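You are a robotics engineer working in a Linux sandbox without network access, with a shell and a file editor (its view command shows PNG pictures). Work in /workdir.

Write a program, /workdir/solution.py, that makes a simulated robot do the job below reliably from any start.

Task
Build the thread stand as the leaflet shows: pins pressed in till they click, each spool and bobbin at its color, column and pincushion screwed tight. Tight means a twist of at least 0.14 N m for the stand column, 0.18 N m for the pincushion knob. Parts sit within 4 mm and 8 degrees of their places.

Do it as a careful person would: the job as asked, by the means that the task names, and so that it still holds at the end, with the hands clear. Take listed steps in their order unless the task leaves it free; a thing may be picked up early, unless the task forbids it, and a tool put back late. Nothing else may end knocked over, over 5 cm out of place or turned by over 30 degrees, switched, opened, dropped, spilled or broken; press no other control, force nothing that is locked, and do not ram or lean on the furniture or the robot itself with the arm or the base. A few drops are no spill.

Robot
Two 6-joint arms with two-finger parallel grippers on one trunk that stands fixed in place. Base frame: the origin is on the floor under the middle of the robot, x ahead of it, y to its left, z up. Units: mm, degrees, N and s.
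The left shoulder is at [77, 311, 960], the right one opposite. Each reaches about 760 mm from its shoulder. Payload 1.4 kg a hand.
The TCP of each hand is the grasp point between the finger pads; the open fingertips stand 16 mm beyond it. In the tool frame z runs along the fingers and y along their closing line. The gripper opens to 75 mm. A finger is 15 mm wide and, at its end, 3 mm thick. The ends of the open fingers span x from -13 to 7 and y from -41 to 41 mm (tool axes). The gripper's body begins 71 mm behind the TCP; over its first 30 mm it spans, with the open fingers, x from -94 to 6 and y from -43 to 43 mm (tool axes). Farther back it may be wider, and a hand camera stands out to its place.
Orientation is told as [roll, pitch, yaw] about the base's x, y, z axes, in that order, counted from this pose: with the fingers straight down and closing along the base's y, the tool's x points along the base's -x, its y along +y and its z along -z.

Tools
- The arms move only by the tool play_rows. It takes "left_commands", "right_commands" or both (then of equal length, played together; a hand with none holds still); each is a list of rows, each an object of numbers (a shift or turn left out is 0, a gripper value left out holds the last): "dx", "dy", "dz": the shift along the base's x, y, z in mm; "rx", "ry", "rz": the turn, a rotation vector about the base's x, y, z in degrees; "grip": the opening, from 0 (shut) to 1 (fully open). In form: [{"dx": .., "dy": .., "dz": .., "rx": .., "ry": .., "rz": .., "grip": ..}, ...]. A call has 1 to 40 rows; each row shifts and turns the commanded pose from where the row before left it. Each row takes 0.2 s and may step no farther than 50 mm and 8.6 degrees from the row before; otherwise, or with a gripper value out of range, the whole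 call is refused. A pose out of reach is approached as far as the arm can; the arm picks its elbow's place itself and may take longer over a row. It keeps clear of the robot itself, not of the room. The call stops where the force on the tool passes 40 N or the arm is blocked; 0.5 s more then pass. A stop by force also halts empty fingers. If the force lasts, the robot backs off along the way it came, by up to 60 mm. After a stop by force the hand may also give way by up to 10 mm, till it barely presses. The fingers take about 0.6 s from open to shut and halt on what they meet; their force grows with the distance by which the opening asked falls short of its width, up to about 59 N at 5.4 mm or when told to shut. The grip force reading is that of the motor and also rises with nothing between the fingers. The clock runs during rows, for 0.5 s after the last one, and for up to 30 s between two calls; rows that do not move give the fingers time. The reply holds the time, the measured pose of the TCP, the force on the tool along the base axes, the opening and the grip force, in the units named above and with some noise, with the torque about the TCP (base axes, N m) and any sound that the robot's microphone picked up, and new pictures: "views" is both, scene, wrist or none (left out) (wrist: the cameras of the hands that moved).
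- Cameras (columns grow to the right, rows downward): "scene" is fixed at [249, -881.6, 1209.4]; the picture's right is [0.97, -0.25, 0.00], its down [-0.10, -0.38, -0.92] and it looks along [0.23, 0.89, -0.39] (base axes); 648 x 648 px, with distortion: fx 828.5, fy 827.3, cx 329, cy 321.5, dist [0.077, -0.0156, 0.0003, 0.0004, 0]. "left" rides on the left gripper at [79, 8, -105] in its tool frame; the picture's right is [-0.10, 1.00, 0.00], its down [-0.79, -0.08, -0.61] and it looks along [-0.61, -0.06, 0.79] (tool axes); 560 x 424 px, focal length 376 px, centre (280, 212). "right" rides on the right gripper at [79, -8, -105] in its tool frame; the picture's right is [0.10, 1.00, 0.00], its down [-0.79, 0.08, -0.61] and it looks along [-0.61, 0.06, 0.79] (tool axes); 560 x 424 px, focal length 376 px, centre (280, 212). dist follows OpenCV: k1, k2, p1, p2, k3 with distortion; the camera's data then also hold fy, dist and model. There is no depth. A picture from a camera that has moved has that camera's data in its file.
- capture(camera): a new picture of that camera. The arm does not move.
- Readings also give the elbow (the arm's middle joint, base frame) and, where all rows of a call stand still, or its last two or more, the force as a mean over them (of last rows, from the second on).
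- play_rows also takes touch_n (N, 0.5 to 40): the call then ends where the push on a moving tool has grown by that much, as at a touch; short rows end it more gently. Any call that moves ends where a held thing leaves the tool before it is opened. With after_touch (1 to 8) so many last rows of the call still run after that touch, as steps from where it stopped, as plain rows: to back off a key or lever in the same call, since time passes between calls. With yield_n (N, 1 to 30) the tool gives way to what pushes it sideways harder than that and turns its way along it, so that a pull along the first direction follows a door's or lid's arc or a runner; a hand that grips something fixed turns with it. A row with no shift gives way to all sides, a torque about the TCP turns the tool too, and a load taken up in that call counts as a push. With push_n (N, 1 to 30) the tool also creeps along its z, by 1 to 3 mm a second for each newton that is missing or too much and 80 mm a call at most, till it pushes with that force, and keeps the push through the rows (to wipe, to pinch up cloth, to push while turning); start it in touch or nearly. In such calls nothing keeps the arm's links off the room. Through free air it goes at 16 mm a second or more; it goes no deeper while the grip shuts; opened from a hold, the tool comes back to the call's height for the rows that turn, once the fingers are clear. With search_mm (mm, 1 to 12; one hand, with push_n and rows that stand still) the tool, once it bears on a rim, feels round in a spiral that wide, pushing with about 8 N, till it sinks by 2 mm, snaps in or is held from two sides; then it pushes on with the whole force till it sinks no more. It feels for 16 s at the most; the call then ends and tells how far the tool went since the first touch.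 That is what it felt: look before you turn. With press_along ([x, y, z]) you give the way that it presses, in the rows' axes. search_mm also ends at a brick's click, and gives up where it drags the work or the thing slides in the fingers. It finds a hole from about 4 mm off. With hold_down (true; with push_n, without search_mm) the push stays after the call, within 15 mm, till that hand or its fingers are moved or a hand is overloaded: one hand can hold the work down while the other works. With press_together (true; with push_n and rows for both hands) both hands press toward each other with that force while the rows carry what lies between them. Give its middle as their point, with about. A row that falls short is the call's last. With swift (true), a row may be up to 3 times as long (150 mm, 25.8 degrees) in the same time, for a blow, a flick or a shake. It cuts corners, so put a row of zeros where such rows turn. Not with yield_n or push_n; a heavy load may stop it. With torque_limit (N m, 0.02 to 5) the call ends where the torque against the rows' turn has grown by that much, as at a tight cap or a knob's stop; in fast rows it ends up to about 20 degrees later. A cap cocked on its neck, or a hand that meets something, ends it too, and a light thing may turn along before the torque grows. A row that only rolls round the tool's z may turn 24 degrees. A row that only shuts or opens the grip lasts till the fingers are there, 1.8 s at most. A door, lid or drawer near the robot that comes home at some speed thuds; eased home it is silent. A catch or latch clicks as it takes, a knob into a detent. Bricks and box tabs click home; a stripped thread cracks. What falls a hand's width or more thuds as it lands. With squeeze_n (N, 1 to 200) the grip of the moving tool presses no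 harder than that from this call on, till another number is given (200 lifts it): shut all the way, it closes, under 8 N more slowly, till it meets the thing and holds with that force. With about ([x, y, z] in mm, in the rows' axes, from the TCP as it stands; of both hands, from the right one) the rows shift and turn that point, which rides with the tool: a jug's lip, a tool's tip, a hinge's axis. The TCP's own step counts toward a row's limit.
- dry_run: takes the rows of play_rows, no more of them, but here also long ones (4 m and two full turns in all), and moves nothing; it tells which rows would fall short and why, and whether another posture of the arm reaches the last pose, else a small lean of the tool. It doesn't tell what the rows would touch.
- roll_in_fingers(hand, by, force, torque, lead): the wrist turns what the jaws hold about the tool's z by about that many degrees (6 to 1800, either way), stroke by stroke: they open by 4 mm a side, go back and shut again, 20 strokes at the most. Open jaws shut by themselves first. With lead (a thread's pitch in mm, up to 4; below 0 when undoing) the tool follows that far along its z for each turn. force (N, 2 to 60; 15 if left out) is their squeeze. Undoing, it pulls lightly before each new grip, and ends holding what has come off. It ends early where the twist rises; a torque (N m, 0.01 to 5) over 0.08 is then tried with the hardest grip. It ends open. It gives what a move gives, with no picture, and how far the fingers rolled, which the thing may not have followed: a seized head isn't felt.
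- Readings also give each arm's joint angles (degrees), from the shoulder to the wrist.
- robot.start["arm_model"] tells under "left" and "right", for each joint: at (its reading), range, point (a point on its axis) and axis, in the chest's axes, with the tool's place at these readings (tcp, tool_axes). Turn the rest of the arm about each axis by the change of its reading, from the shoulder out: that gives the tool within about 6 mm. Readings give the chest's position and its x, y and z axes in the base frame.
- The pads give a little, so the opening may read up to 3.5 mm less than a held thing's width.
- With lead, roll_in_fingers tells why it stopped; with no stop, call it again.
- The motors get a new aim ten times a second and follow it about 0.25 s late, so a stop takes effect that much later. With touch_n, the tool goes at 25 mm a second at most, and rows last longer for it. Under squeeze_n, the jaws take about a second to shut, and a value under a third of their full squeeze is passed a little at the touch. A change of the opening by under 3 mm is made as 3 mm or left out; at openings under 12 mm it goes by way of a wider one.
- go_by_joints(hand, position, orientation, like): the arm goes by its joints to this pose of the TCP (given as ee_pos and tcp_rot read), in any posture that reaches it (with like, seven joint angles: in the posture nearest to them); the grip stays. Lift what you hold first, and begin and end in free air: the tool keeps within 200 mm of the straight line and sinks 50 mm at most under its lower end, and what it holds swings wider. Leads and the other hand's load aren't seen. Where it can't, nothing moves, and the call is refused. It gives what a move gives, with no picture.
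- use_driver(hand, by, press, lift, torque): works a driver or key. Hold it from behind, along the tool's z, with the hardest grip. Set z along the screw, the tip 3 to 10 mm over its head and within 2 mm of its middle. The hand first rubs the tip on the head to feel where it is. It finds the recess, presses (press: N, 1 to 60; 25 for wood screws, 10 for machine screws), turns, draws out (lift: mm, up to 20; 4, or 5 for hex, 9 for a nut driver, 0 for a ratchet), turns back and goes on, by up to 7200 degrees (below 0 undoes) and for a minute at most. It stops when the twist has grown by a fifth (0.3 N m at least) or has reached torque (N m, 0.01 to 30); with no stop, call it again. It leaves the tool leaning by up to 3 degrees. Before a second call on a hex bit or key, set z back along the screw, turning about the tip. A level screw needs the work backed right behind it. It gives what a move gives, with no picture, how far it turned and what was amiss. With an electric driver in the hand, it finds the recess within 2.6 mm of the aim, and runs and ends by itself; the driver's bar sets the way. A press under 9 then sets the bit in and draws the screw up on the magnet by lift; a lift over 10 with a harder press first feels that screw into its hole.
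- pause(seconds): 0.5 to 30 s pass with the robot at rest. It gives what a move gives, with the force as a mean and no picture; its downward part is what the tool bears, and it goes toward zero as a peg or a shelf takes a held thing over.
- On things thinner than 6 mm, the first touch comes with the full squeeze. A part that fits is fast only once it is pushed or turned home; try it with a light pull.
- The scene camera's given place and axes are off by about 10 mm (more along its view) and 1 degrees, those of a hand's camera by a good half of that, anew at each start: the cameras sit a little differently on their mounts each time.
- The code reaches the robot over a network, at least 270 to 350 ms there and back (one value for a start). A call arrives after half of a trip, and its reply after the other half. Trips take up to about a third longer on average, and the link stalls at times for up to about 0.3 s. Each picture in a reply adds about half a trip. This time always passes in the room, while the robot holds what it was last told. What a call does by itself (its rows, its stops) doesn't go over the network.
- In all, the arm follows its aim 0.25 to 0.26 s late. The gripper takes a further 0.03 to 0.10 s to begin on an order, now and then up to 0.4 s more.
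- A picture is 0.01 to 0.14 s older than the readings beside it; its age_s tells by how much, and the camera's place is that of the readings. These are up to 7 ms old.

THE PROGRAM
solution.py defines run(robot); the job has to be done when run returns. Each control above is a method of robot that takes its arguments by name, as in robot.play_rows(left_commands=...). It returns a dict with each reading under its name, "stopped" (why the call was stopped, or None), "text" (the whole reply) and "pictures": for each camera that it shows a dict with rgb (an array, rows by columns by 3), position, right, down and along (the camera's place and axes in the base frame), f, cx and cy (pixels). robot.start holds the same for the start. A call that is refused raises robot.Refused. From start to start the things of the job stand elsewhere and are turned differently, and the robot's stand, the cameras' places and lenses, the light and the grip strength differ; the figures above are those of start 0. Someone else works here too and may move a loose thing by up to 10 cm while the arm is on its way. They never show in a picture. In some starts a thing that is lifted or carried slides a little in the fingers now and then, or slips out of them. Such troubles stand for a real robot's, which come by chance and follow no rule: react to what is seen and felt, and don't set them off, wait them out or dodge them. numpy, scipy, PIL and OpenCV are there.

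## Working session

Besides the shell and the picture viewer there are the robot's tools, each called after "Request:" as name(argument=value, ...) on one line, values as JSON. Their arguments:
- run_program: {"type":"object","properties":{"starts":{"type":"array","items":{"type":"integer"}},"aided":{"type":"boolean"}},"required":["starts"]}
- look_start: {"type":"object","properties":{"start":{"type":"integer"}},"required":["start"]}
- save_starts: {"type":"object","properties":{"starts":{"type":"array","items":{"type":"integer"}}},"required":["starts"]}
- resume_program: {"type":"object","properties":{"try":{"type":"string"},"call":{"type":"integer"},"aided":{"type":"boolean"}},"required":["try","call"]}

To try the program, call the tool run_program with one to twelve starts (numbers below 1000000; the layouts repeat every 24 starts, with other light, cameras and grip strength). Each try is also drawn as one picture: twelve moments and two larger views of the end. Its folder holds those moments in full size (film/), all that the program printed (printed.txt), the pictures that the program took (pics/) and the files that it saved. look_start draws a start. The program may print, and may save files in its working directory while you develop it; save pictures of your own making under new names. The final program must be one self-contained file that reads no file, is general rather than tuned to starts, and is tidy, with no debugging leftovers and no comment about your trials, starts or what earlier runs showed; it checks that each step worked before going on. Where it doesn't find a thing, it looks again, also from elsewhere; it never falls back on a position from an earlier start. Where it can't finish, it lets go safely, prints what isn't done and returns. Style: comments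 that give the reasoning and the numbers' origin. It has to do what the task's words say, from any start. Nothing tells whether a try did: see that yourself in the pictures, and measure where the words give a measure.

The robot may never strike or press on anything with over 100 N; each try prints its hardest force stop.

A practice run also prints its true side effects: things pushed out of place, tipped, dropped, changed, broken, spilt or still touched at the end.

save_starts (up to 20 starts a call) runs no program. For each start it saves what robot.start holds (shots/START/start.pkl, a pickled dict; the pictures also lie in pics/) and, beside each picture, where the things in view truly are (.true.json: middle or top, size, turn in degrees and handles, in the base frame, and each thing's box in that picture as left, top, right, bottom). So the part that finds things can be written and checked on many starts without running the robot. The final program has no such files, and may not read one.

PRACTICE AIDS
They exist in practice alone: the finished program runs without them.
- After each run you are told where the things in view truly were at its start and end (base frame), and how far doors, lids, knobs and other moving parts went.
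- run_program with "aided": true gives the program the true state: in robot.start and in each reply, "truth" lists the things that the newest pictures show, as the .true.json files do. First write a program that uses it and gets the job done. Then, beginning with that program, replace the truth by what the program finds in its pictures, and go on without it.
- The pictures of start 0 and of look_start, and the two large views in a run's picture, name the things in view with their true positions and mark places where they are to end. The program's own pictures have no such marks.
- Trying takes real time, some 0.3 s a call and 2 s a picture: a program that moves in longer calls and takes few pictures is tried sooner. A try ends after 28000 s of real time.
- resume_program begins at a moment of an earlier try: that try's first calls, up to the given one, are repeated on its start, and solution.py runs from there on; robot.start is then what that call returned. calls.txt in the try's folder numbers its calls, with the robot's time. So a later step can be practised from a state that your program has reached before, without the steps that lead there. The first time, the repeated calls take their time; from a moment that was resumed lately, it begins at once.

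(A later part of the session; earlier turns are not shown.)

```bash
cd /workdir; wc -l src/*; cat src/30_arm.py
```

```text
   162 src/10_geometry.py
    56 src/20_hand.py
   278 src/30_arm.py
   168 src/40_view.py
   252 src/50_things.py
    37 src/55_shapes.py
   120 src/60_calibrate.py
   248 src/70_table.py
   385 src/75_plan.py
   220 src/80_look.py
   224 src/85_handle.py
   474 src/90_build.py
  2624 total


# ---------------------------------------------------------------------------
# The arms
# ---------------------------------------------------------------------------

# What lies between an arm's readings and its true pose, with the value that is
# expected and its spread. The task tells of some mm and 2 to 6 degrees in all,
# and of about 5 mm and 0.6 degrees for the camera's mount.
OFFSETS, BACKLASH, SAG = slice(0, 6), slice(6, 12), slice(12, 15)
FOOT_SHIFT, FOOT_TURN, LENS_SHIFT, LENS_TURN = (slice(i, i + 3) for i in (15, 18, 21, 24))
ERROR_MEAN = np.r_[np.zeros(6), np.array([-.15, -.06, -.02, -.04, -.11, -.1, .45, -.5, .2]) * DEG,
                   np.zeros(12)]
ERROR_SPREAD = np.r_[np.array([2, 2, 2, 4, 4, 4] + [.06] * 6 + [.3] * 3) * DEG,
                     [12] * 3, [.7 * DEG] * 3, [6] * 3, [.6 * DEG] * 3]
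# A joint sticks till its command leads it by about this much, backward and forward.
FRICTION_LEAD = np.array([[-.45, -1.9, -1.1, -.8, -.8, -.8], [.45, 1.4, .7, .8, .8, .8]]) * DEG
# N mm for each radian that a command leads beyond that, from pressing on the table.
STIFFNESS = np.array([80, 80, 80, 20, 10, 10]) * 1000.0
# How far each joint moves the fingers (mm per radian), roughly.
LEVERS = np.array([500, 520, 400, 230, 170, 60.0])
# How far (mm) a nudge of each joint may miss: the elbow and the wrist's pitch start with a jerk.
JERKS = np.array([0.25, 0.2, 1.5, 0.6, 0.45, 0.2])
ROW_KEYS = ("dx", "dy", "dz", "rx", "ry", "rz")


def gravity_levers(q):
    """How far out the weight hangs from shoulder, elbow and wrist, about 1 at full reach."""
    fore = q[1] + q[2] - math.pi / 2
    level = math.cos(fore + q[3])
    elbow = FOREARM * math.cos(fore) + FOREARM_RISE * math.sin(fore) + WRIST * level
    wrist = (WRIST + 130 * math.cos(q[4])) * level
    return np.array([(UPPER_ARM * math.sin(q[1]) + elbow) / 400, elbow / 400, wrist / 200])


class Arm:
    """One arm. Poses are true ones, as far as `errors` has been calibrated."""

    def __init__(self, robot, side):
        self.robot, self.side = robot, side
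        self.sign = 1 if side == "left" else -1
        self.root = np.array([60.0, 300.0 * self.sign, 960.0])
        self.mount = camera_mount(self.sign)
        self.errors = ERROR_MEAN.copy()
        self.lead, self.effort = FRICTION_LEAD.copy(), np.full((2, 6), 0.85)
        # `held` is the part between the fingers, in the tool frame.
        self.white, self.held, self.clicked = None, None, False
        self.read(robot.start)
        self.command = self.motors.copy()

    # -- Readings and poses

    def read(self, reply):
        """The joints are worked out from the TCP's reading, which has finer steps than theirs."""
        roll, pitch, yaw = np.array(reply[self.side + "_tcp_rot"]) * DEG
        R = rot_z(yaw) @ rot_y(pitch) @ rot_x(roll) @ FINGERS_DOWN
        self.motors = inverse(self.root, np.array(reply[self.side + "_ee_pos"]), R)
        self.opening = reply[self.side + "_gripper_width"]
        self.reply = reply
        self.clicked |= "snap" in str(reply.get("heard"))

    @property
    def going(self):
        """Which way each motor presses on its link, from -1 to 1."""
        return np.tanh((self.command - self.motors) / (0.15 * DEG))

    @property
    def q(self):
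        """The links' angles: they trail the motors by their backlash."""
        return self.motors + self.errors[BACKLASH] * self.going

    def pose_at(self, q, errors=None):
        e = self.errors if errors is None else errors
        true = q + e[OFFSETS]
        true[1:4] += e[SAG] * gravity_levers(true)
        p, R = forward(np.zeros(3), true)
        foot = turn(e[FOOT_TURN])
        return self.root + e[FOOT_SHIFT] + foot @ p, foot @ R

    def pose(self):
        return self.pose_at(self.q)

    def lens(self, errors=None):
        """The camera's pose in the tool frame."""
        e = self.errors if errors is None else errors
        return self.mount[0] + e[LENS_SHIFT], turn(e[LENS_TURN]) @ self.mount[1]

    def joints_for(self, p, R, spare=0.0):
        """Link angles for a true pose, or None if they pass the planning range by more than `spare`."""
        e = self.errors
        foot = turn(-e[FOOT_TURN])
        q = inverse(np.zeros(3), foot @ (p - self.root - e[FOOT_SHIFT]), foot @ R)
        if q is None:
            return None
        q[1:4] -= e[SAG] * gravity_levers(q)
        q -= e[OFFSETS]
        return q if (q > JOINT_LOW - spare).all() and (q < JOINT_HIGH + spare).all() else None

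    # -- Moves

    def send(self, commands, **options):
        """Play joint commands as rows, split where a row would pass 50 mm or 8.6 degrees."""
        rows, last = [], self.command
        p, R = forward(self.root, last)
        for command in commands:
            p1, R1 = forward(self.root, command)
            parts = int(max(norm(p1 - p) / 45, norm(turn_of(R1 @ R.T)) / (7.8 * DEG))) + 1
            for part in range(1, parts + 1):
                between = last + (command - last) * part / parts
                p1, R1 = forward(self.root, between)
                step = np.r_[p1 - p, turn_of(R1 @ R.T) / DEG]
                rows.append((dict(zip(ROW_KEYS, step.tolist())), between))
                p, R = p1, R1
            last = command
        for first in range(0, len(rows), 40):
            chunk = rows[first:first + 40]
            self.read(self.robot.play_rows(**{self.side + "_commands": [r for r, _ in chunk]}, **options))
            self.command = chunk[-1][1]
            if why := self.stopped():
                self.take_hold()
                raise Trouble(f"the {self.side} arm was stopped: {why}")

    def stopped(self):
        """Why the robot no longer follows the command, if it does not."""
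        short = [value for key, value in self.reply.items() if "out of reach" in key]
        # It drops a command that leads the hand by about 150 mm or 20 degrees.
        (p, R), (p1, R1) = forward(self.root, self.motors), forward(self.root, self.command)
        strained = norm(p1 - p) > 135 or norm(turn_of(R1 @ R.T)) > 18 * DEG
        return self.reply["stopped"] or next(iter(short), strained and "it can press no harder")

    def take_hold(self):
        """After a stop the commanded pose is unknown, so it is set anew where the arm is."""
        self.command = self.motors
        self.read(self.robot.go_by_joints(hand=self.side, position=self.reply[self.side + "_ee_pos"],
                                          orientation=self.reply[self.side + "_tcp_rot"]))

    def follow(self, goals, slack=0.6, free=True, **options):
        """Pass through link angles, a row each, with every joint led by its friction.

        A joint that is within `slack` mm of its goal is left standing. In free air
        the lead that each joint ends with is kept for the next move.
        """
        at, command, commands = self.q, self.command, []
        going, moved = np.zeros(6), np.zeros(6)
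        for goal in goals:
            off = goal - at
            moving = (abs(off) * LEVERS > slack) | (off * going > 0)
            moved = np.where(moving & (off * going < 0), 0, moved) + off * moving
            going = np.where(moving, np.sign(off), going)
            at = np.where(moving, goal, at)
            lead = np.where(going > 0, self.lead[1], self.lead[0]) - self.errors[BACKLASH] * going
            command = np.where(moving, goal + lead, command)
            commands.append(command)
        self.send(commands + [command], **options)
        if free:
            lead = self.command - self.motors
            for j in np.flatnonzero(abs(moved) > 0.5 * DEG):
                k = int(going[j] > 0)
                self.lead[k, j] += 0.4 * np.clip(lead[j] - self.lead[k, j], -0.6 * DEG, 0.6 * DEG)

    def line(self, p, R, speed, **options):
        """Go straight to a pose."""
        here, turned = self.pose()
        swung = turn_of(R @ turned.T)
        shares = np.linspace(0, 1, int(norm(p - here) / 15 + norm(swung) / 0.15) + 2)[1:]
        goals = [self.joints_for(here + (p - here) * s, turn(swung * s) @ turned, spare=4 * DEG) for s in shares]
        if any(goal is None for goal in goals):
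            raise Trouble(f"the {self.side} arm cannot go straight there")
        self.follow(paced([self.q] + goals, speed), **options)

    def press_lead(self, q, force):
        """How far the command has to lead for the hand to press with a force."""
        return jacobian(q)[:3].T @ force / STIFFNESS

    def relax(self):
        """Stop pressing: bring the command back within the joints' friction."""
        middle = self.lead.mean(0)
        lead = np.clip(self.command - self.motors, *(middle + 0.6 * (self.lead - middle)))
        self.send([(self.command + self.motors + lead) / 2, self.motors + lead])

    def sink(self, way, force):
        """Lower the hand `way` mm, or till it bears on something with about that force.

        The shoulder does it alone, since it starts with hardly a jerk. Its friction may be
        a degree more than was learnt, so it gets up to three more shoves to break loose,
        and one more once it has moved.
        """
        lever = -jacobian(self.q)[2, 1]
        goal, most = self.pose()[0][2] - way, force * lever / STIFFNESS[1]
        lead, shoves = self.lead[1, 1], 3
        for _ in range(14):
            height, command = self.pose()[0][2], self.command.copy()
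            if height < goal + 0.7:
                return
            step = min((height - goal) / lever, most)
            command[1] = self.motors[1] + lead + step
            self.send([command - [0, step * share, 0, 0, 0, 0] for share in (0.7, 0.35, 0, 0)])
            if height - self.pose()[0][2] > 0.6:
                shoves = min(shoves, 1)
            elif lead - self.lead[1, 1] + step > most - 0.2 * DEG and (shoves := shoves - 1) < 0:
                return
            else:
                lead += 0.4 * DEG

    def rise(self, way):
        """Lift the hand by the shoulder alone, which takes a part off a rim without dragging it."""
        step = np.eye(6)[1] * way / jacobian(self.q)[2, 1]
        self.follow([self.q + step * share for share in (0.2, 0.6, 1)], free=False)

    def view(self):
        """The picture that came with the last reply, or else a new one."""
        if self.side not in self.reply["pictures"]:
            self.send([self.command], views="wrist")
        return View(self, self.reply["pictures"][self.side])

    def grip(self, opening, **options):
        row = {"grip": float(np.clip(opening / FULL_OPENING, 0, 1))}
        self.read(self.robot.play_rows(**{self.side + "_commands": [row]}, **options))

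    def settle(self, p, R, within, point, loose=None, tries=8):
        """Nudge the joints till a point of the hand (tool frame) is that near its place.

        Joints break loose with a jerk, so as few as will do are moved; each nudge starts
        gently and grows only while its joint stays stuck. A lean of 4 degrees, a spin of 8
        and a miss of 6 mm along the direction `loose` each count as one millimetre.
        """
        weights = np.diag([1, 1, 1, 14, 14, 7.0])
        if loose is not None:
            weights[:3, :3] -= 5 / 6 * np.outer(loose, loose)
        middle, half = self.lead.mean(0), np.ptp(self.lead, axis=0) / 2
        self.effort += 0.2 * (0.85 - self.effort) * (tries > 0)
        for attempt in range(tries + 1):
            q, (here, turned) = self.q, self.pose()
            miss = weights @ np.r_[p + R @ point - here - turned @ point, turn_of(R @ turned.T)]
            if (off := max(norm(miss[:3]), norm(miss[3:]))) < within or attempt == tries:
                return off
            slopes = jacobian(q)
            slopes[:3] += np.cross(slopes[3:].T, turned @ point).T
            step = sparse_step(weights @ slopes, miss)
            needed, side = step != 0, ((step > 0).astype(int), np.arange(6))
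            way = np.where(needed, np.sign(step), np.sign(self.command - self.motors - middle))
            command = q + middle + way * (half * np.where(needed, self.effort[side], 0.4) - self.errors[BACKLASH])
            self.send([command + 0.8 * step] * 2)
            share = (self.q - q) / np.where(needed, step, 1)
            change = np.where(share < 0.35, 0.15, -0.12 * np.clip(share - 1.2, 0, 3))
            self.effort[side] = np.clip(self.effort[side] + needed * change, 0.2, 1.8)


def sparse_step(slopes, miss):
    """The turn of up to four joints that is likely to leave least of a miss."""
    options = []
    for joints in (list(chosen) for count in range(1, 5) for chosen in itertools.combinations(range(6), count)):
        # A joint goes about a third more or less than it is asked to.
        rows = np.vstack([slopes[:, joints], np.diag(np.linalg.norm(slopes[:, joints], axis=0) / 3)])
        wanted, step = np.r_[miss, np.zeros(len(joints))], np.zeros(6)
        step[joints] = np.linalg.lstsq(rows, wanted, rcond=None)[0]
        options.append((norm(rows @ step[joints] - wanted) ** 2 + norm(JERKS[joints]) ** 2, step))
    return min(options, key=lambda option: option[0])[1]


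def paced(corners, speed):
    """Rows along a line of joint angles, at up to `speed` mm a second, easing in and out."""
    corners = np.array(corners)
    poses = [forward(np.zeros(3), q) for q in corners]
    # A turn counts as the way of a point 250 mm off its axis.
    ways = [max(norm(b[0] - a[0]), 250 * norm(turn_of(b[1] @ a[1].T)), 200 * abs(step).max(), 1e-6)
            for a, b, step in zip(poses, poses[1:], np.diff(corners, axis=0))]
    along = np.r_[0, np.cumsum(ways)]
    row = 0.2 * speed
    count = 1
    while True:
        ease = np.minimum(0.35 * np.arange(1, count + 1), 0.12 * np.arange(count, 0, -1) ** 1.5)
        steps = np.minimum(row, ease * max(row, 20))
        if steps.sum() >= along[-1]:
            break
        count += 1
    marks = np.cumsum(steps) * along[-1] / steps.sum()
    return list(np.array([np.interp(marks, along, joint) for joint in corners.T]).T)
```

```bash
cd /workdir; cat src/85_handle.py
```

```text
# ---------------------------------------------------------------------------
# Handling: picking up, carrying, setting down
# ---------------------------------------------------------------------------

# The fingers' squeeze (N; 200 lifts the limit). Plastic parts need little, while the
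# smooth thimble would swing between the pads.
SQUEEZES, LIGHT_SQUEEZE = {PIN: 200, COLUMN: 200, CUSHION: 200, STUD: 200, THIMBLE: 35}, 18
# How far a picture may shift (mm) and turn (degrees) a held part from where it was gripped: across the
# camera's sight, sideways and along it. A pin is too thin to show its distance or its lean along the
# sight, and the thimble mirrors the fingers, so these are left as they were picked up.
FREEDOMS = {PIN: ((1, 0.5, 0.05), (1, 0.1, 1)), THIMBLE: ((1, 0.05, 0.05), (0.1, 0.1, 0.1))}
USUAL_FREEDOM = ((1.2, 0.6, 1), (2, 2, 2))


def hand_for(held, R, target, rise=0.0):
    """The pose, turned as little as can be from R, that brings a held part to a target."""
    R = swing(R @ held.axis, target.axis) @ R
    return target.p + rise * UP - R @ held.p, R


class Hands(Eyes):
    def __init__(self, robot):
        super().__init__(robot)
        # The grasp in use, how the part sat in it when that was last known well, and whether by touch.
        self.grasp, self.gripped, self.felt = None, None, False
        # Where the hand last found nothing to pick up.
        self.missed = None

    def hover(self, arm, p, R, point, gap=6, within=0.7, tries=10):
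        """Bring a point of the hand a gap short of a pose, on the way that the shoulder alone
        would take it down. Returns whether the hand had to move."""
        slopes = jacobian(arm.q)
        down = unit(slopes[:3, 1] + cross(slopes[3:, 1], R @ point))
        p = p + gap * down / down[2]
        off = arm.settle(p, R, within, point, loose=down, tries=0)
        if off < 1.25 * within:
            return False
        if off > 3:
            arm.line(p, R, 25, free=False)
        arm.settle(p, R, within, point, loose=down, tries=tries)
        return True

    def reach(self, hold, thing, views=()):
        """Lower the open fingers round a thing, checking on the way that it is still there."""
        arm, grasp = hold.arm, hold.grasp
        arm.grip(grasp.opening)
        views = [view for view in views if view.arm is arm]
        views.append(self.go(arm, arm.joints_for(*grasp.hand(hold.thing, hold.rise))))
        spun = hold.thing
        for rise in (7, 0):
            if self.refit(spun, views[-1:]).support > 0.35:
                spun = self.refit(spun, views)
            # A thing that was missed before and then found in the same place is only hard to see from here.
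            elif self.missed is None or apart(self.missed, thing.p) > 4:
                self.missed = thing.p.copy()
                raise Trouble(f"the {thing.shape.name} is not where it was")
            if rise:
                arm.line(*grasp.hand(spun, rise), 50, views="wrist")
                views.append(arm.view())
        if thing.shape is PIN and abs(thing.axis[2]) < 0.5:
            # A lying pin is caught only by fingers that touch the ground.
            self.hover(arm, *grasp.hand(spun), grasp.pad, within=1.4)
            arm.sink(10, 1.5)
        else:
            arm.line(*grasp.hand(spun), 20)
            arm.settle(*grasp.hand(spun), within=1.6, point=grasp.pad, tries=6)
        return spun

    def close(self, arm, grasp, shape):
        arm.grip(0, squeeze_n=SQUEEZES.get(shape, LIGHT_SQUEEZE))
        # The pads give by up to 3.5 mm.
        if not max(grasp.width - 4.5, 0.8) < arm.opening < grasp.width + 2.5:
            arm.grip(grasp.opening)
            raise Trouble(f"the fingers did not close on the {shape.name}")

    def pick(self, hold, thing, views):
        arm, grasp = hold.arm, hold.grasp
        self.planner.failed.append(grasp.hand(hold.thing))
        spun = self.reach(hold, thing, views)
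        held = spun.relative(*arm.pose())
        self.close(arm, grasp, thing.shape)
        self.planner.failed, self.missed = [], None
        # Closing centres the part between the pads and squares it with them.
        planned = grasp.part(thing.shape)
        held.p[1] = planned.p[1]
        held.R = swing(held.axis, held.axis * [1, 0, 1]) @ held.R
        arm.held, self.gripped, self.grasp, self.felt = held, held, grasp, False
        self.table.take(thing)
        p, R = arm.pose()
        arm.line(p + hold.rise * UP, R, 35, free=False, views="wrist")
        self.sight_held(arm.view(), carried=True)

    def has_dropped(self, arm):
        return arm.opening < max(self.grasp.width - 6, 0.8)

    def sight_held(self, view, carried=False):
        """Bring the held part's pose in the tool frame up to date with a picture, and return it.

        One picture tells little of its distance, so that stays near what was known before.
        After a carry, or if it fits badly, it may have slid down or tipped.
        """
        arm, (p, R) = view.arm, view.tool
        guess, pivot = self.gripped.carried(p, R), p + R @ self.grasp.pad
        if self.has_dropped(arm):
            raise Trouble(f"the {guess.shape.name} has slipped out of the fingers")
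        shifts, turns = FREEDOMS.get(guess.shape, USUAL_FREEDOM)
        if self.felt:
            # A touch has told the distance, and a pin's height too: in a picture the hole's edge passes for its foot.
            shifts = (0.05 if guess.shape is PIN else shifts[0], shifts[1], 0.05)
        sight = unit(guess.at(0) - view.eye)
        upward = unit(cross(R[:, 1], sight))
        frame = np.c_[upward, cross(sight, upward), sight]
        others = [part for part in self.table.fitted() if apart(part.p, guess.at(0)) > 20]

        def fitted(thing, start=None):
            return fit(thing, [view], shifts, turns, (6, 4, 3, 2), frame, others,
                       thing.at(0) if self.felt else pivot, start)

        def best_of(things, margin):
            """The fit so far, unless another beats it by a margin and shows more than a scrap of the outline."""
            return max([seen, *(thing for thing in map(fitted, things) if thing.evidence > 15)],
                       key=lambda thing: thing.support + margin * (thing is seen))

        def slid(thing):
            """The thing slid to where its foot's outline fits clearly better, if there is such a place."""
            outline, slides = thing.outline(view, others), np.outer(np.arange(-28, 21) / 2, UP)
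            foot = (outline[0] - thing.at(0)) @ thing.axis < 4
            scores = view.match([column[foot] for column in outline],
                                view.project(thing.at(0) + slides) - view.project(thing.at(0))).sum(0) / max(foot.sum(), 1)
            clearly = scores.max() > max(0.35, scores[26:31].max() + 0.2)
            return thing.carried(slides[scores.argmax()], np.eye(3)) if clearly else thing

        seen = steady = fitted(guess, arm.held.carried(p, R))
        if carried and (lower := slid(steady)) is not steady:
            seen = best_of([lower], -0.05)
        if seen.support < (0.35 if guess.shape in FREEDOMS else 0.5):
            # It swings freely about the line between the pads, and rocks a little across it.
            tipped = [slid(guess.relative(pivot, np.eye(3)).carried(pivot, turn(R @ [rock, tilt, 0] * DEG)))
                      for tilt in range(-42, 43, 6) for rock in (-6, -3, 0, 3, 6)]
            tipped.sort(key=lambda thing: -view.agreement(thing.outline(view, others)))
            seen = best_of(tipped[:8], 0.15)
        if seen.support > 0.3:
            arm.held = seen.relative(p, R)
            if seen is not steady:
                self.gripped, self.felt = arm.held, False
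        elif carried and steady.in_sight > 12:
            raise Trouble(f"the {guess.shape.name} does not show between the fingers")
        return arm.held

    def carry(self, hold):
        """Bring the held part over its destination. Returns the hand's turn there and its picture."""
        arm = hold.arm
        planned = self.grasp.part(arm.held.shape)
        if norm(arm.held.p - planned.p) > 4 or angle(arm.held.axis, planned.axis) > 4 * DEG:
            hold = self.planner.hold(arm, self.grasp.as_seen(arm.held), hold.thing, hold.rise)
            if hold is None:
                raise Trouble(f"the {arm.held.shape.name} sits too badly in the fingers")
        p, R = hand_for(arm.held, hold.grasp.hand(hold.thing)[1], hold.thing, hold.rise)
        return hold, R, self.go(arm, arm.joints_for(p, R, spare=3 * DEG))

    def let_go(self, arm, rise):
        arm.relax()
        arm.grip(self.grasp.opening)
        arm.held = None
        self.withdraw(arm, rise)

    def withdraw(self, arm, rise):
        """Go straight up as far as the arm reaches, and the rest by the shoulder."""
        (p, R), straight = arm.pose(), rise
        while straight > 5 and arm.joints_for(p + straight * UP, R, spare=3 * DEG) is None:
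            straight -= 5
        if straight > 5:
            arm.line(p + straight * UP, R, 50, views="wrist")
        if straight < rise:
            arm.rise(rise - straight)

    def put(self, hold):
        """Set the held part down on bare ground."""
        arm, bare = hold.arm, self.table.bare
        # Something may have been moved there, so the place is not tried again unless this goes well.
        self.table.bare = bare & (cells_from(hold.thing.p) > 45)
        hold, R, view = self.carry(hold)
        # A part that the picture does not show is still set down, by what was known of it.
        with contextlib.suppress(Trouble):
            self.sight_held(view, carried=True)
        held, rest = arm.held, hold.thing
        if self.has_dropped(arm):
            raise Trouble(f"the {held.shape.name} has slipped out of the fingers")
        arm.line(*hand_for(held, R, rest, 5), 35, free=False)
        arm.sink(held.carried(*arm.pose()).p[2] - rest.p[2] + 1.5, 2.5)
        left = held.carried(*arm.pose())
        # Less than this may be the part's own slide in the fingers.
        if left.p[2] > rest.p[2] + 15:
            raise Trouble(f"something is in the way of the {held.shape.name}")
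        self.table.bare = bare
        # A part that leans on its rim rights itself.
        self.table.loose.append(left if left.axis[2] < 0.7 else resting(left.shape, left.at(0), self.table.grounds(left.p)[-1]))
        self.let_go(arm, hold.rise)

    def put_aside(self, arm):
        """Set the held part down in any way that the grasp allows. A pin that is stood up will topple."""
        grasp, thing = self.grasp.as_seen(arm.held), arm.held.carried(*arm.pose())
        tilts = (90 * DEG, 0) if thing.shape is PIN else (0, 90 * DEG)
        for tilt, place in itertools.product((*tilts, angle(thing.axis, UP)), self.planner.free_places(arm, thing, 8)):
            holds = [self.planner.hold(arm, grasp, resting(thing.shape, place, place[2], tilt, bearing * DEG))
                     for bearing in range(0, 360 if tilt else 1, 45)]
            if any(holds):
                self.grasp = grasp
                return self.put(min(filter(None, holds), key=lambda hold: hold.cost))
        raise Trouble(f"there is no room to set the {thing.shape.name} down")

    def recover(self):
        """After trouble: get the hands clear, and find out where things are."""
        for arm in self.arms:
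            if arm.held and self.has_dropped(arm):
                self.table.mislay(arm.held.shape, arm.pose()[0])
                arm.held = None
            for _ in range(4):
                if self.planner.leeway(arm, arm.q, arm.opening, arm.held) < 10:
                    (self.let_go if self.grasp and not arm.held else self.withdraw)(arm, 30)
        if self.base_lost:
            self.find_base()
```

```bash
cd /workdir; cat src/90_build.py
```

```text
# ---------------------------------------------------------------------------
# Building the stand
# ---------------------------------------------------------------------------

# The leaflet's steps. The pins may go into their holes in any order.
STEPS = [[Seat(COLUMN, CENTRE, 772, 785)],
         [Seat(PIN, SITES[name], 760.5, 772.1) for name in COLOURS],
         *[[Seat(SPOOLS[name], SITES[name], 772.1, 835.5)] for name in COLOURS],
         *[[Seat(BOBBINS[name], SITES[name], 817.1, 835.5)] for name in COLOURS],
         [Seat(THIMBLE, SITES["peg"], 771.5, 785.5)],
         [Seat(DISH, CENTRE, 867, 881.3)],
         [Seat(CUSHION, CENTRE, 870.5, 881.3)]]
# These parts go in only a few mm by their weight; so much shows that they have. For the others it is 4.5.
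SHORT_ENTRIES = {PIN: 1.5, COLUMN: 3.0, CUSHION: 2.5}
# A rim is felt for down to 7 mm below where it should be, and farther with a pin, which may have tipped unseen.
DEEPEST_FEEL = {PIN: 12}
# The task's tolerance for a part's place.
TOLERANCE = 4.0
# The twist that is aimed at, over what free turning reads: about twice what the task
# asks for, since the reading is reckoned from the motors.
TWISTS = {COLUMN: 0.30, CUSHION: 0.35}
# Where a part is tried next if it bears on a rim, along and across the camera's sight (mm). Holes take
# their parts from about 1.4 mm off, and the distance is what is least sure. Each round starts
# afresh, since the touches of the last one may have shifted the part in the fingers.
ROUNDS = [[(0, 0), (0, 0), (1.7, 0), (-1.7, 0)], [(0, 0), (0, 1.5), (0, -1.5)], [(0, 0), (3.2, 0), (-3.2, 0)]]
# A pin's foot is this far below the rim when it is home, and this far where its catch begins.
PIN_HOME, PIN_CATCH = 11.6, 7.6


class Builder(Hands):
    def __init__(self, robot):
        super().__init__(robot)
        # The parts on the base by their seats, and the seats whose parts are fully home.
        self.mounted, self.done = {}, set()
        # Where the base stood when it was last found handy, and the troubles since the last pick.
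        self.handy, self.setbacks = None, 0
        # What could not be made sure of.
        self.doubts = []
        self.refused = robot.Refused

    def draw_base_near(self):
        """Slide the base, by its stud or its column, to where both hands can work on it from above."""
        if self.handy is not None and apart(self.handy, self.table.base.p) < 25:
            return
        self.find_base()
        shift = self.planner.nearer_base() - self.table.base.p
        handle = max(self.table.fitted(), key=lambda part: (part.shape is COLUMN, part.shape is STUD))

        def cost(hold):
            p, R = hold.grasp.hand(hold.thing)
            q = hold.arm.joints_for(p + shift, R)
            return np.inf if q is None else hold.cost + strain(q) + abs(hold.grasp.lean)

        holds = [self.planner.hold(arm, grasp, handle)
                 for arm in self.arms for grasp in grasps_of(handle.shape) if norm(shift) > 25]
        hold = min(filter(None, holds), key=cost, default=None)
        if hold and cost(hold) < np.inf:
            self.slide_base(hold, shift)
            self.find_base()
        self.handy = self.table.base.p.copy()

    def take_handle(self, hold):
        """Grip the base by its stud or its column. Returns the hand's pose."""
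        arm, grasp, handle, self.grasp = hold.arm, hold.grasp, hold.thing, hold.grasp
        arm.grip(grasp.opening)
        self.sight_base(self.go(arm, arm.joints_for(*grasp.hand(handle, hold.rise))))
        if apart(self.table.base.p, handle.p) > 10:
            raise Trouble("the base is not where it was")
        p, R = grasp.hand(Thing(handle.shape, at_height(self.table.base.p, handle.p[2]), handle.R))
        arm.line(p, R, 25)
        arm.settle(p, R, within=1.4, point=grasp.pad, tries=6)
        self.close(arm, grasp, handle.shape)
        return p, R

    def slide_base(self, hold, shift):
        arm, (p, R) = hold.arm, self.take_handle(hold)
        try:
            arm.line(p + shift, R, 40, free=False)
        finally:
            self.table.move_base(at_height(arm.pose()[0] - p, 0), 0)
            self.let_go(arm, 45)

    def turn_base(self, by):
        """Turn the base by its column: clockwise, so that the thread can only get tighter."""
        while by > 10 * DEG:
            hold, sweep = self.planner.stroke(next(part for part in self.table.fitted() if part.shape is COLUMN))
            if sweep < 20 * DEG:
                return
            arm, pose, step = hold.arm, self.take_handle(hold), min(by, sweep)
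            try:
                self.swing_round(arm, pose, self.table.base.p, np.linspace(0, -step, int(step / (5 * DEG)) + 2))
                self.table.move_base(CENTRE, -step)
            finally:
                self.let_go(arm, 45)
            self.sight_base(arm.view())
            by -= step

    # -- Fitting a part

    def aim(self, arm, seat, R, carried=False):
        """Look at the held part and the base. Returns the hand's pose that puts the one on the other's seat."""
        view = arm.view()
        held = self.sight_held(view, carried)
        # Making up for more would take the hand out of the room that was planned for it.
        if angle(R @ held.axis, UP) > 8 * DEG:
            raise Trouble(f"the {seat.shape.name} has tipped in the fingers")
        return hand_for(held, R, seat.on(self.sight_base(view)))

    def depth(self, arm, seat, p, R):
        """How far the held part's foot is below the rim that it is to pass, if this pose would seat it."""
        above = arm.held.carried(*arm.pose()).at(0) - arm.held.carried(p, R).at(0)
        return seat.entry - seat.foot - above[2]

    def sink_and_aim(self, arm, seat, p, R, depth):
        arm.sink(depth - self.depth(arm, seat, p, R), 3.5)
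        return self.aim(arm, seat, R)

    def bearing_aim(self, arm, seat, p, R):
        """The held part rests on the rim. If it seems to be below that, it is nearer along the camera's sight."""
        depth, sight = self.depth(arm, seat, p, R), arm.held.at(0) - arm.lens()[0]
        if abs(depth) > DEEPEST_FEEL.get(seat.shape, 7) - 1:
            raise Trouble(f"the {seat.shape.name} does not come down where it should")
        held = arm.held.carried(sight * depth / (arm.pose()[1] @ sight)[2], np.eye(3))
        foot = held.at(0)
        # A pin whose foot is that far off has swung about the pads.
        tipped = swing(held.axis * [1, 0, 1], (self.grasp.pad - foot) * [1, 0, 1])
        if seat.shape is PIN and norm(turn_of(tipped)) > 4 * DEG:
            held = held.relative(foot, np.eye(3)).carried(foot, tipped)
        arm.held, self.gripped, self.felt = held, held, True
        return self.aim(arm, seat, R)

    def feel_rim(self, arm, seat, p, R):
        """Set the part down beside its hole. That touch tells its distance, which a picture hardly does."""
        travel, things = seat.entry - seat.foot, self.table.fitted()
        beside = max((p + travel * UP + side * R[:, 1] for side in (-7.5, 7.5)),
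                     key=lambda p: self.table.elbow_room(p, R, arm.opening, things, 25))
        self.hover(arm, beside, R, arm.held.at(0), gap=9, within=1.4, tries=4)
        p, R = self.bearing_aim(arm, seat, *self.sink_and_aim(arm, seat, p, R, DEEPEST_FEEL.get(seat.shape, 7)))
        arm.rise(6)
        return p, R

    def insert(self, hold, seat):
        """Bring the held part into its hole or onto its spike, as far as it goes."""
        arm = hold.arm
        hold, R, view = self.carry(hold)
        if apart(seat.on(self.sight_base(view)).p, hold.thing.p) > 10:
            raise Trouble("the base is not where it was")
        enough = SHORT_ENTRIES.get(seat.shape, 4.5)
        for offsets in ROUNDS:
            self.felt = False
            p, R = self.aim(arm, seat, R, carried=True)
            if seat.shape in (*SHORT_ENTRIES, *FREEDOMS):
                p, R = self.feel_rim(arm, seat, p, R)
            for along, sideways in offsets:
                offset = (seat.entry - seat.foot) * UP + along * unit(at_height(-R[:, 0], 0)) + sideways * R[:, 1]
                for _ in range(4):
                    if not self.hover(arm, p + offset, R, arm.held.at(0)):
                        break
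                    p, R = self.aim(arm, seat, R)
                p, R = self.sink_and_aim(arm, seat, p, R, max(enough, 3) + 3)
                if self.depth(arm, seat, p, R) > enough:
                    if self.lower(arm, seat, p, R):
                        return
                    if seat.shape is PIN:
                        arm.rise(6 + max(self.depth(arm, seat, p, R), 0))
                        break
                    (p, R), self.felt = self.aim(arm, seat, R, carried=True), False
                if not self.felt:
                    p, R = self.bearing_aim(arm, seat, p, R)
                arm.rise(6)
        raise Trouble(f"the {seat.shape.name} does not go into its place")

    def lower(self, arm, seat, p, R):
        """Take a part that seems started the rest of its way down. Returns whether it truly was."""
        if seat.shape is PIN:
            # Beyond 24 N the pin slides through the fingers. Their very ends can only start it.
            return self.press(arm, arm.held.at(0), self.depth(arm, seat, p, R), 9 if self.grasp.pad[2] else 24)
        if arm.pose()[0][2] - p[2] > 12:
            arm.line(p + 3 * UP, R, 25, free=False)
        arm.sink(arm.pose()[0][2] - p[2] + 1, 3 if seat.shape in TWISTS else 2)
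        return self.felt or self.depth(arm, seat, *self.aim(arm, seat, R)) > 7

    def press(self, arm, foot, depth, most):
        """Press a pin straight down from a depth, harder and harder, till it clicks. Returns whether it is in its hole.

        There it goes almost freely as far as its catch. The arm gives by about 0.18 mm for
        each newton, which the joints read as way gone, and it may be stopped as blocked.
        """
        (p, R), deepest, inside = arm.pose(), depth, False
        with contextlib.suppress(Trouble):
            for force in range(3, most + 1, 3):
                # An aim far below a pin that sticks would swing the wrist forward and tip the pin.
                way = min(deepest + 5, PIN_HOME) - depth
                if arm.clicked or (q := arm.joints_for(p - way * UP, R, spare=5 * DEG)) is None:
                    break
                arm.follow([q + arm.press_lead(q, -force * UP)], free=False)
                here, turned = arm.pose()
                gone = here + turned @ foot - p - R @ foot
                deepest = max(deepest, depth - gone[2] - 0.18 * force)
                # Pressed hard on the rim, a pin creeps through the fingers or skids off.
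                inside = deepest > (5 if force < 12 else 6)
                if norm(gone[:2]) > 5 + 0.15 * force or force >= 9 and not inside:
                    break
        arm.relax()
        return arm.clicked or inside

    def press_home(self, seat):
        """Take a started pin between the pads anew, each time from another side, till it clicks."""
        for _ in range(3):
            holds = [self.planner.seated(arm, grasp, seat)
                     for arm in self.arms for grasp in grasps_of(PIN) if not grasp.pad[2]]
            hold = min(filter(None, holds), key=lambda hold: hold.cost + hold.grasp.cost, default=None)
            if hold is None:
                raise Trouble("the started pin is out of reach")
            arm, grasp, self.grasp = hold.arm, hold.grasp, hold.grasp
            self.planner.failed.append(grasp.hand(hold.thing))
            arm.grip(grasp.opening)
            view = self.go(arm, arm.joints_for(*grasp.hand(hold.thing, hold.rise)))
            p, R = grasp.hand(Thing(PIN, seat.on(self.sight_base(view)).p, hold.thing.R), PIN_HOME - PIN_CATCH)
            arm.line(p, R, 25)
            arm.settle(p, R, within=1.4, point=grasp.pad, tries=6)
            arm.clicked = False
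            self.close(arm, grasp, PIN)
            self.press(arm, grasp.part(PIN).at(0), PIN_CATCH, 24)
            self.let_go(arm, hold.rise)
            if arm.clicked:
                break
        else:
            self.doubts.append("the click of a pin that was pressed three times")
        return arm.view()

    def mount(self, hold, seat):
        """Bring the held part as far home as it goes, and let go of it."""
        arm = hold.arm
        arm.clicked = False
        try:
            self.insert(hold, seat)
        except Trouble:
            # A part that slips out right over its seat may well have landed on it.
            if not self.has_dropped(arm) or apart(arm.held.carried(*arm.pose()).p, hold.thing.p) > 10:
                raise
            arm.clicked = False
        self.mounted[seat] = seat.part()
        self.table.base.shape.parts.append(self.mounted[seat])
        if seat.shape is PIN and arm.clicked:
            self.done.add(seat)
        self.let_go(arm, hold.rise)
        return arm.view()

    def unmount(self, seat):
        self.table.base.shape.parts.remove(self.mounted.pop(seat))
        self.done.discard(seat)

    def lift_off(self, seat, height):
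        """Take a part that has stuck on its way down off its spike again."""
        holds = [self.planner.seated(arm, grasp, seat) for arm in self.arms for grasp in grasps_of(seat.shape)]
        if hold := min(filter(None, holds), key=lambda hold: hold.cost + hold.grasp.cost, default=None):
            hold.thing.p[2] += height
            try:
                self.pick(hold, hold.thing, [])
            finally:
                if hold.arm.held:
                    self.unmount(seat)

    # -- Checking

    def off_seat(self, seat, view):
        """A part on the base as a picture shows it, from the middle of its seat; None if it does not show it."""
        base = self.sight_base(view)
        target = seat.on(base)
        others = [base] + [part.carried(base.p, base.R) for part in base.shape.parts if part is not self.mounted[seat]]
        if seat.shape is PIN and seat not in self.done:
            # Until it has clicked, it stands about 4 mm high and may lean by 6 degrees.
            pin = target.relative(target.at(0), np.eye(3))
            tried = [pin.carried(target.at(4), turn(np.array([a, b, 0]) * DEG))
                     for a, b in itertools.product(range(-6, 7, 2), repeat=2)]
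        else:
            tried = [target.carried(height * UP, np.eye(3)) for height in np.arange(-1, seat.entry - seat.foot + 2)]
        start = max(tried, key=lambda thing: view.agreement(thing.outline(view, others)))
        seen = fit(start, [view], (0.4, 0.4, 1), (2, 2, 1), others=others, pivot=start.at(0))
        # The thimble mirrors the wood, so the bare peg could pass for it.
        if seat.shape is THIMBLE:
            peg = next(part for part in others if part.shape is PEG)
            if fit(peg, [view], (0.4, 0.4, 0.4), (0.2, 0.2, 1), others=others).support > 0.5:
                return None
        return seen.relative(target.p, np.eye(3)) if seen.support > 0.42 and seen.evidence > 15 else None

    def check(self, seat, views, limit=np.inf):
        """How far over its seat a part is. It is looked at from several sides before it counts
        as lost, or as higher than the limit."""
        views, place, heights = list(views), seat.on(self.table.base).p, []
        arm = views[-1].arm if views else self.nearest_arm(place)
        for index in range(len(views) + 3):
            if index == len(views):
                views.append(self.go(arm, self.planner.viewpoint(arm, place, views, 200)))
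            with contextlib.suppress(Trouble):
                if part := self.off_seat(seat, views[index]):
                    heights.append(part.p[2])
                    if part.p[2] < limit:
                        break
        if heights:
            return min(heights)
        self.find_base()
        if apart(seat.on(self.table.base).p, place) > 15:
            return self.check(seat, [], limit)
        self.unmount(seat)
        self.table.mislay(seat.shape, place)
        raise Trouble(f"the {seat.shape.name} is not in its place")

    # -- Threads

    def swing_round(self, arm, pose, axis_point, angles, push=0.0, **options):
        """Turn the hand from a pose about an upright axis, through these angles, pressing down."""
        p, R = pose
        goals = [arm.joints_for(axis_point + rot_z(a) @ (p - axis_point), rot_z(a) @ R, spare=5 * DEG) for a in angles]
        if any(q is None for q in goals):
            raise Trouble(f"the {arm.side} arm cannot turn that far")
        arm.follow([q + arm.press_lead(q, -push * UP) for q in goals], free=False, **options)
        return -arm.reply[arm.side + "_torque"][2] * np.sign(angles[-1] - angles[0])

    def screw(self, seat):
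        """Turn a started part down, stroke by stroke, and tighten it."""
        part = seat.on(self.table.base).carried(4 * UP, np.eye(3))
        hold, sweep = self.planner.stroke(part)
        if hold is None:
            raise Trouble(f"no hand can turn the {seat.shape.name}")
        arm, grasp, self.grasp = hold.arm, hold.grasp, hold.grasp
        arm.grip(grasp.opening)
        view = self.go(arm, arm.joints_for(*grasp.hand(hold.thing, hold.rise)))
        # What the twist reads while the thread runs free; the joints' friction alone gives about this.
        middle, free = part.p, [0.07]
        # The threads take about four turns.
        for _ in range(int(10 * 360 * DEG / sweep)):
            seen = self.off_seat(seat, view)
            if seen is None or apart(middle, self.table.base.p) > 20:
                raise Trouble(f"the {seat.shape.name} is not where it was")
            height = max(seen.p[2], 0)
            middle = seat.on(self.table.base).p + height * UP
            pose = grasp.hand(Thing(seat.shape, middle, hold.thing.R))
            if norm(pose[0] - arm.pose()[0]) > 3:
                arm.line(*pose, 35)
                arm.settle(*pose, within=2.2, point=grasp.pad, tries=4)
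            self.close(arm, grasp, seat.shape)
            # The fingers have drawn the part between them.
            p, R = arm.pose()
            middle = middle - R[:, 1] * ((middle - p) @ R[:, 1])
            turned = self.turn_down(arm, middle, sweep, sweep if height > 3 else 33 * DEG, free, TWISTS[seat.shape])
            if turned is None:
                self.let_go(arm, 45)
                return arm.view()
            arm.relax()
            arm.grip(grasp.opening)
            self.swing_round(arm, grasp.hand(Thing(seat.shape, middle, hold.thing.R)), middle,
                             np.linspace(-turned, 0, int(turned / (7.5 * DEG)) + 2), views="wrist")
            view = arm.view()
        raise Trouble(f"the {seat.shape.name} does not get tight")

    def turn_down(self, arm, middle, sweep, piece, free, tight):
        """One clockwise stroke, in pieces. Returns its angle, or None once the twist has grown by `tight`.

        The base is held only by its friction on the table, so the hand presses down:
        lightly while the thread runs free, and hard for the last degrees.
        """
        pose, turned = arm.pose(), 0.0
        while turned < sweep - 1e-6:
            step = min(sweep - turned, piece)
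            angles = np.linspace(turned, turned + step, int(step / (7 * DEG)) + 2)[1:]
            twist, turned = self.swing_round(arm, pose, middle, -angles, 4), angles[-1]
            if twist < np.median(free) + 0.13:
                free.append(twist)
                continue
            for turned in turned + np.arange(12) * 1.5 * DEG:
                twist = self.swing_round(arm, pose, middle, -turned + np.array([1, 0.5, 0]) * DEG, 12)
                if twist > np.median(free) + tight:
                    return None
        return turned

    # -- The job

    def fetch(self, seats):
        """Get a part for one of some seats into a hand. Returns the hold in which it is to end,
        and the seat, which is None if it has to be set down first."""
        for arm in self.arms:
            if arm.held:
                # After trouble a new grasp may do better. A pin would topple, so it is kept longer.
                grasp = self.grasp.as_seen(arm.held)
                ends = [(hold, seat) for seat in seats if (hold := self.planner.seated(arm, grasp, seat))]
                if ends and self.setbacks < (5 if arm.held.shape is PIN else 3):
                    return min(ends, key=lambda end: end[0].cost)
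                self.put_aside(arm)
        self.draw_base_near()
        for may_turn in (True, False):
            thing, views = self.find(seats[0].shape)
            by, pick, put, seat = self.planner.plan(thing, seats, may_turn)
            if not by:
                break
            self.turn_base(by)
        self.setbacks = 0
        self.pick(pick, thing, views)
        return put, seat

    def advance(self, seats):
        """One move of a part toward one of some seats, and all that it then takes to get it home."""
        seat, views = next((seat for seat in seats if seat in self.mounted), None), []
        if seat is None:
            hold, seat = self.fetch(seats)
            if seat is None:
                return self.put(hold)
            views = [self.mount(hold, seat)]
        if seat.shape in (PIN, *TWISTS) and seat not in self.done:
            self.check(seat, views)
            views = [self.press_home(seat) if seat.shape is PIN else self.screw(seat)]
        # A pin's top is too faint against the column to tell its height; the click has done that.
        limit = np.inf if seat.shape is PIN else TOLERANCE
        if (height := self.check(seat, views, limit)) > limit:
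            if seat.shape not in TWISTS:
                self.lift_off(seat, height)
            raise Trouble(f"the {seat.shape.name} stayed {height:.0f} mm short of its place")
        self.done.add(seat)

    def persist(self, step, *arguments, tries=4):
        """Do a step; after trouble, get the hands clear and try it anew."""
        for _ in range(tries):
            try:
                if self.planner:
                    self.recover()
                return step(*arguments)
            except (Trouble, self.refused) as trouble:
                print("Trouble:", trouble)
                self.setbacks += 1
        raise Trouble("too much went wrong")

    def build(self, steps):
        for seats in steps:
            # A part may be set down twice on its way.
            for _ in range(5 * len(seats)):
                if free := [seat for seat in seats if seat not in self.done]:
                    self.persist(self.advance, free, tries=10)
            if not self.done.issuperset(seats):
                raise Trouble(f"the {seats[0].shape.name} did not get to its place")

    def audit(self):
        """Look the whole stand over. The pins and the column are hidden by now, but other parts stand on them."""
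        middle = at_height(self.table.base.p, 825)
        views = [view for arm in self.arms for view in self.look_at(arm, middle, 2, 270)]
        for seat in [seat for seat in self.mounted if seat.shape not in (PIN, COLUMN)]:
            self.check(seat, views)

    def finish(self):
        """Leave the hands empty and clear of everything."""
        for arm in self.arms:
            if arm.held:
                self.put_aside(arm)
            arm.grip(FULL_OPENING)
            self.park(arm)


def run(robot):
    builder = Builder(robot)
    try:
        builder.persist(builder.survey)
        for _ in range(2):
            builder.build(STEPS)
            builder.persist(builder.audit)
            if all(builder.done.issuperset(seats) for seats in STEPS):
                break
    except Trouble as trouble:
        print("Giving up:", trouble)
    with contextlib.suppress(Trouble):
        builder.persist(builder.finish)
    missing = [seat.shape.name for seats in STEPS for seat in seats if seat not in builder.done] + builder.doubts
    print("Not done: " + ", ".join(missing) if missing else "The thread stand is built.")
```

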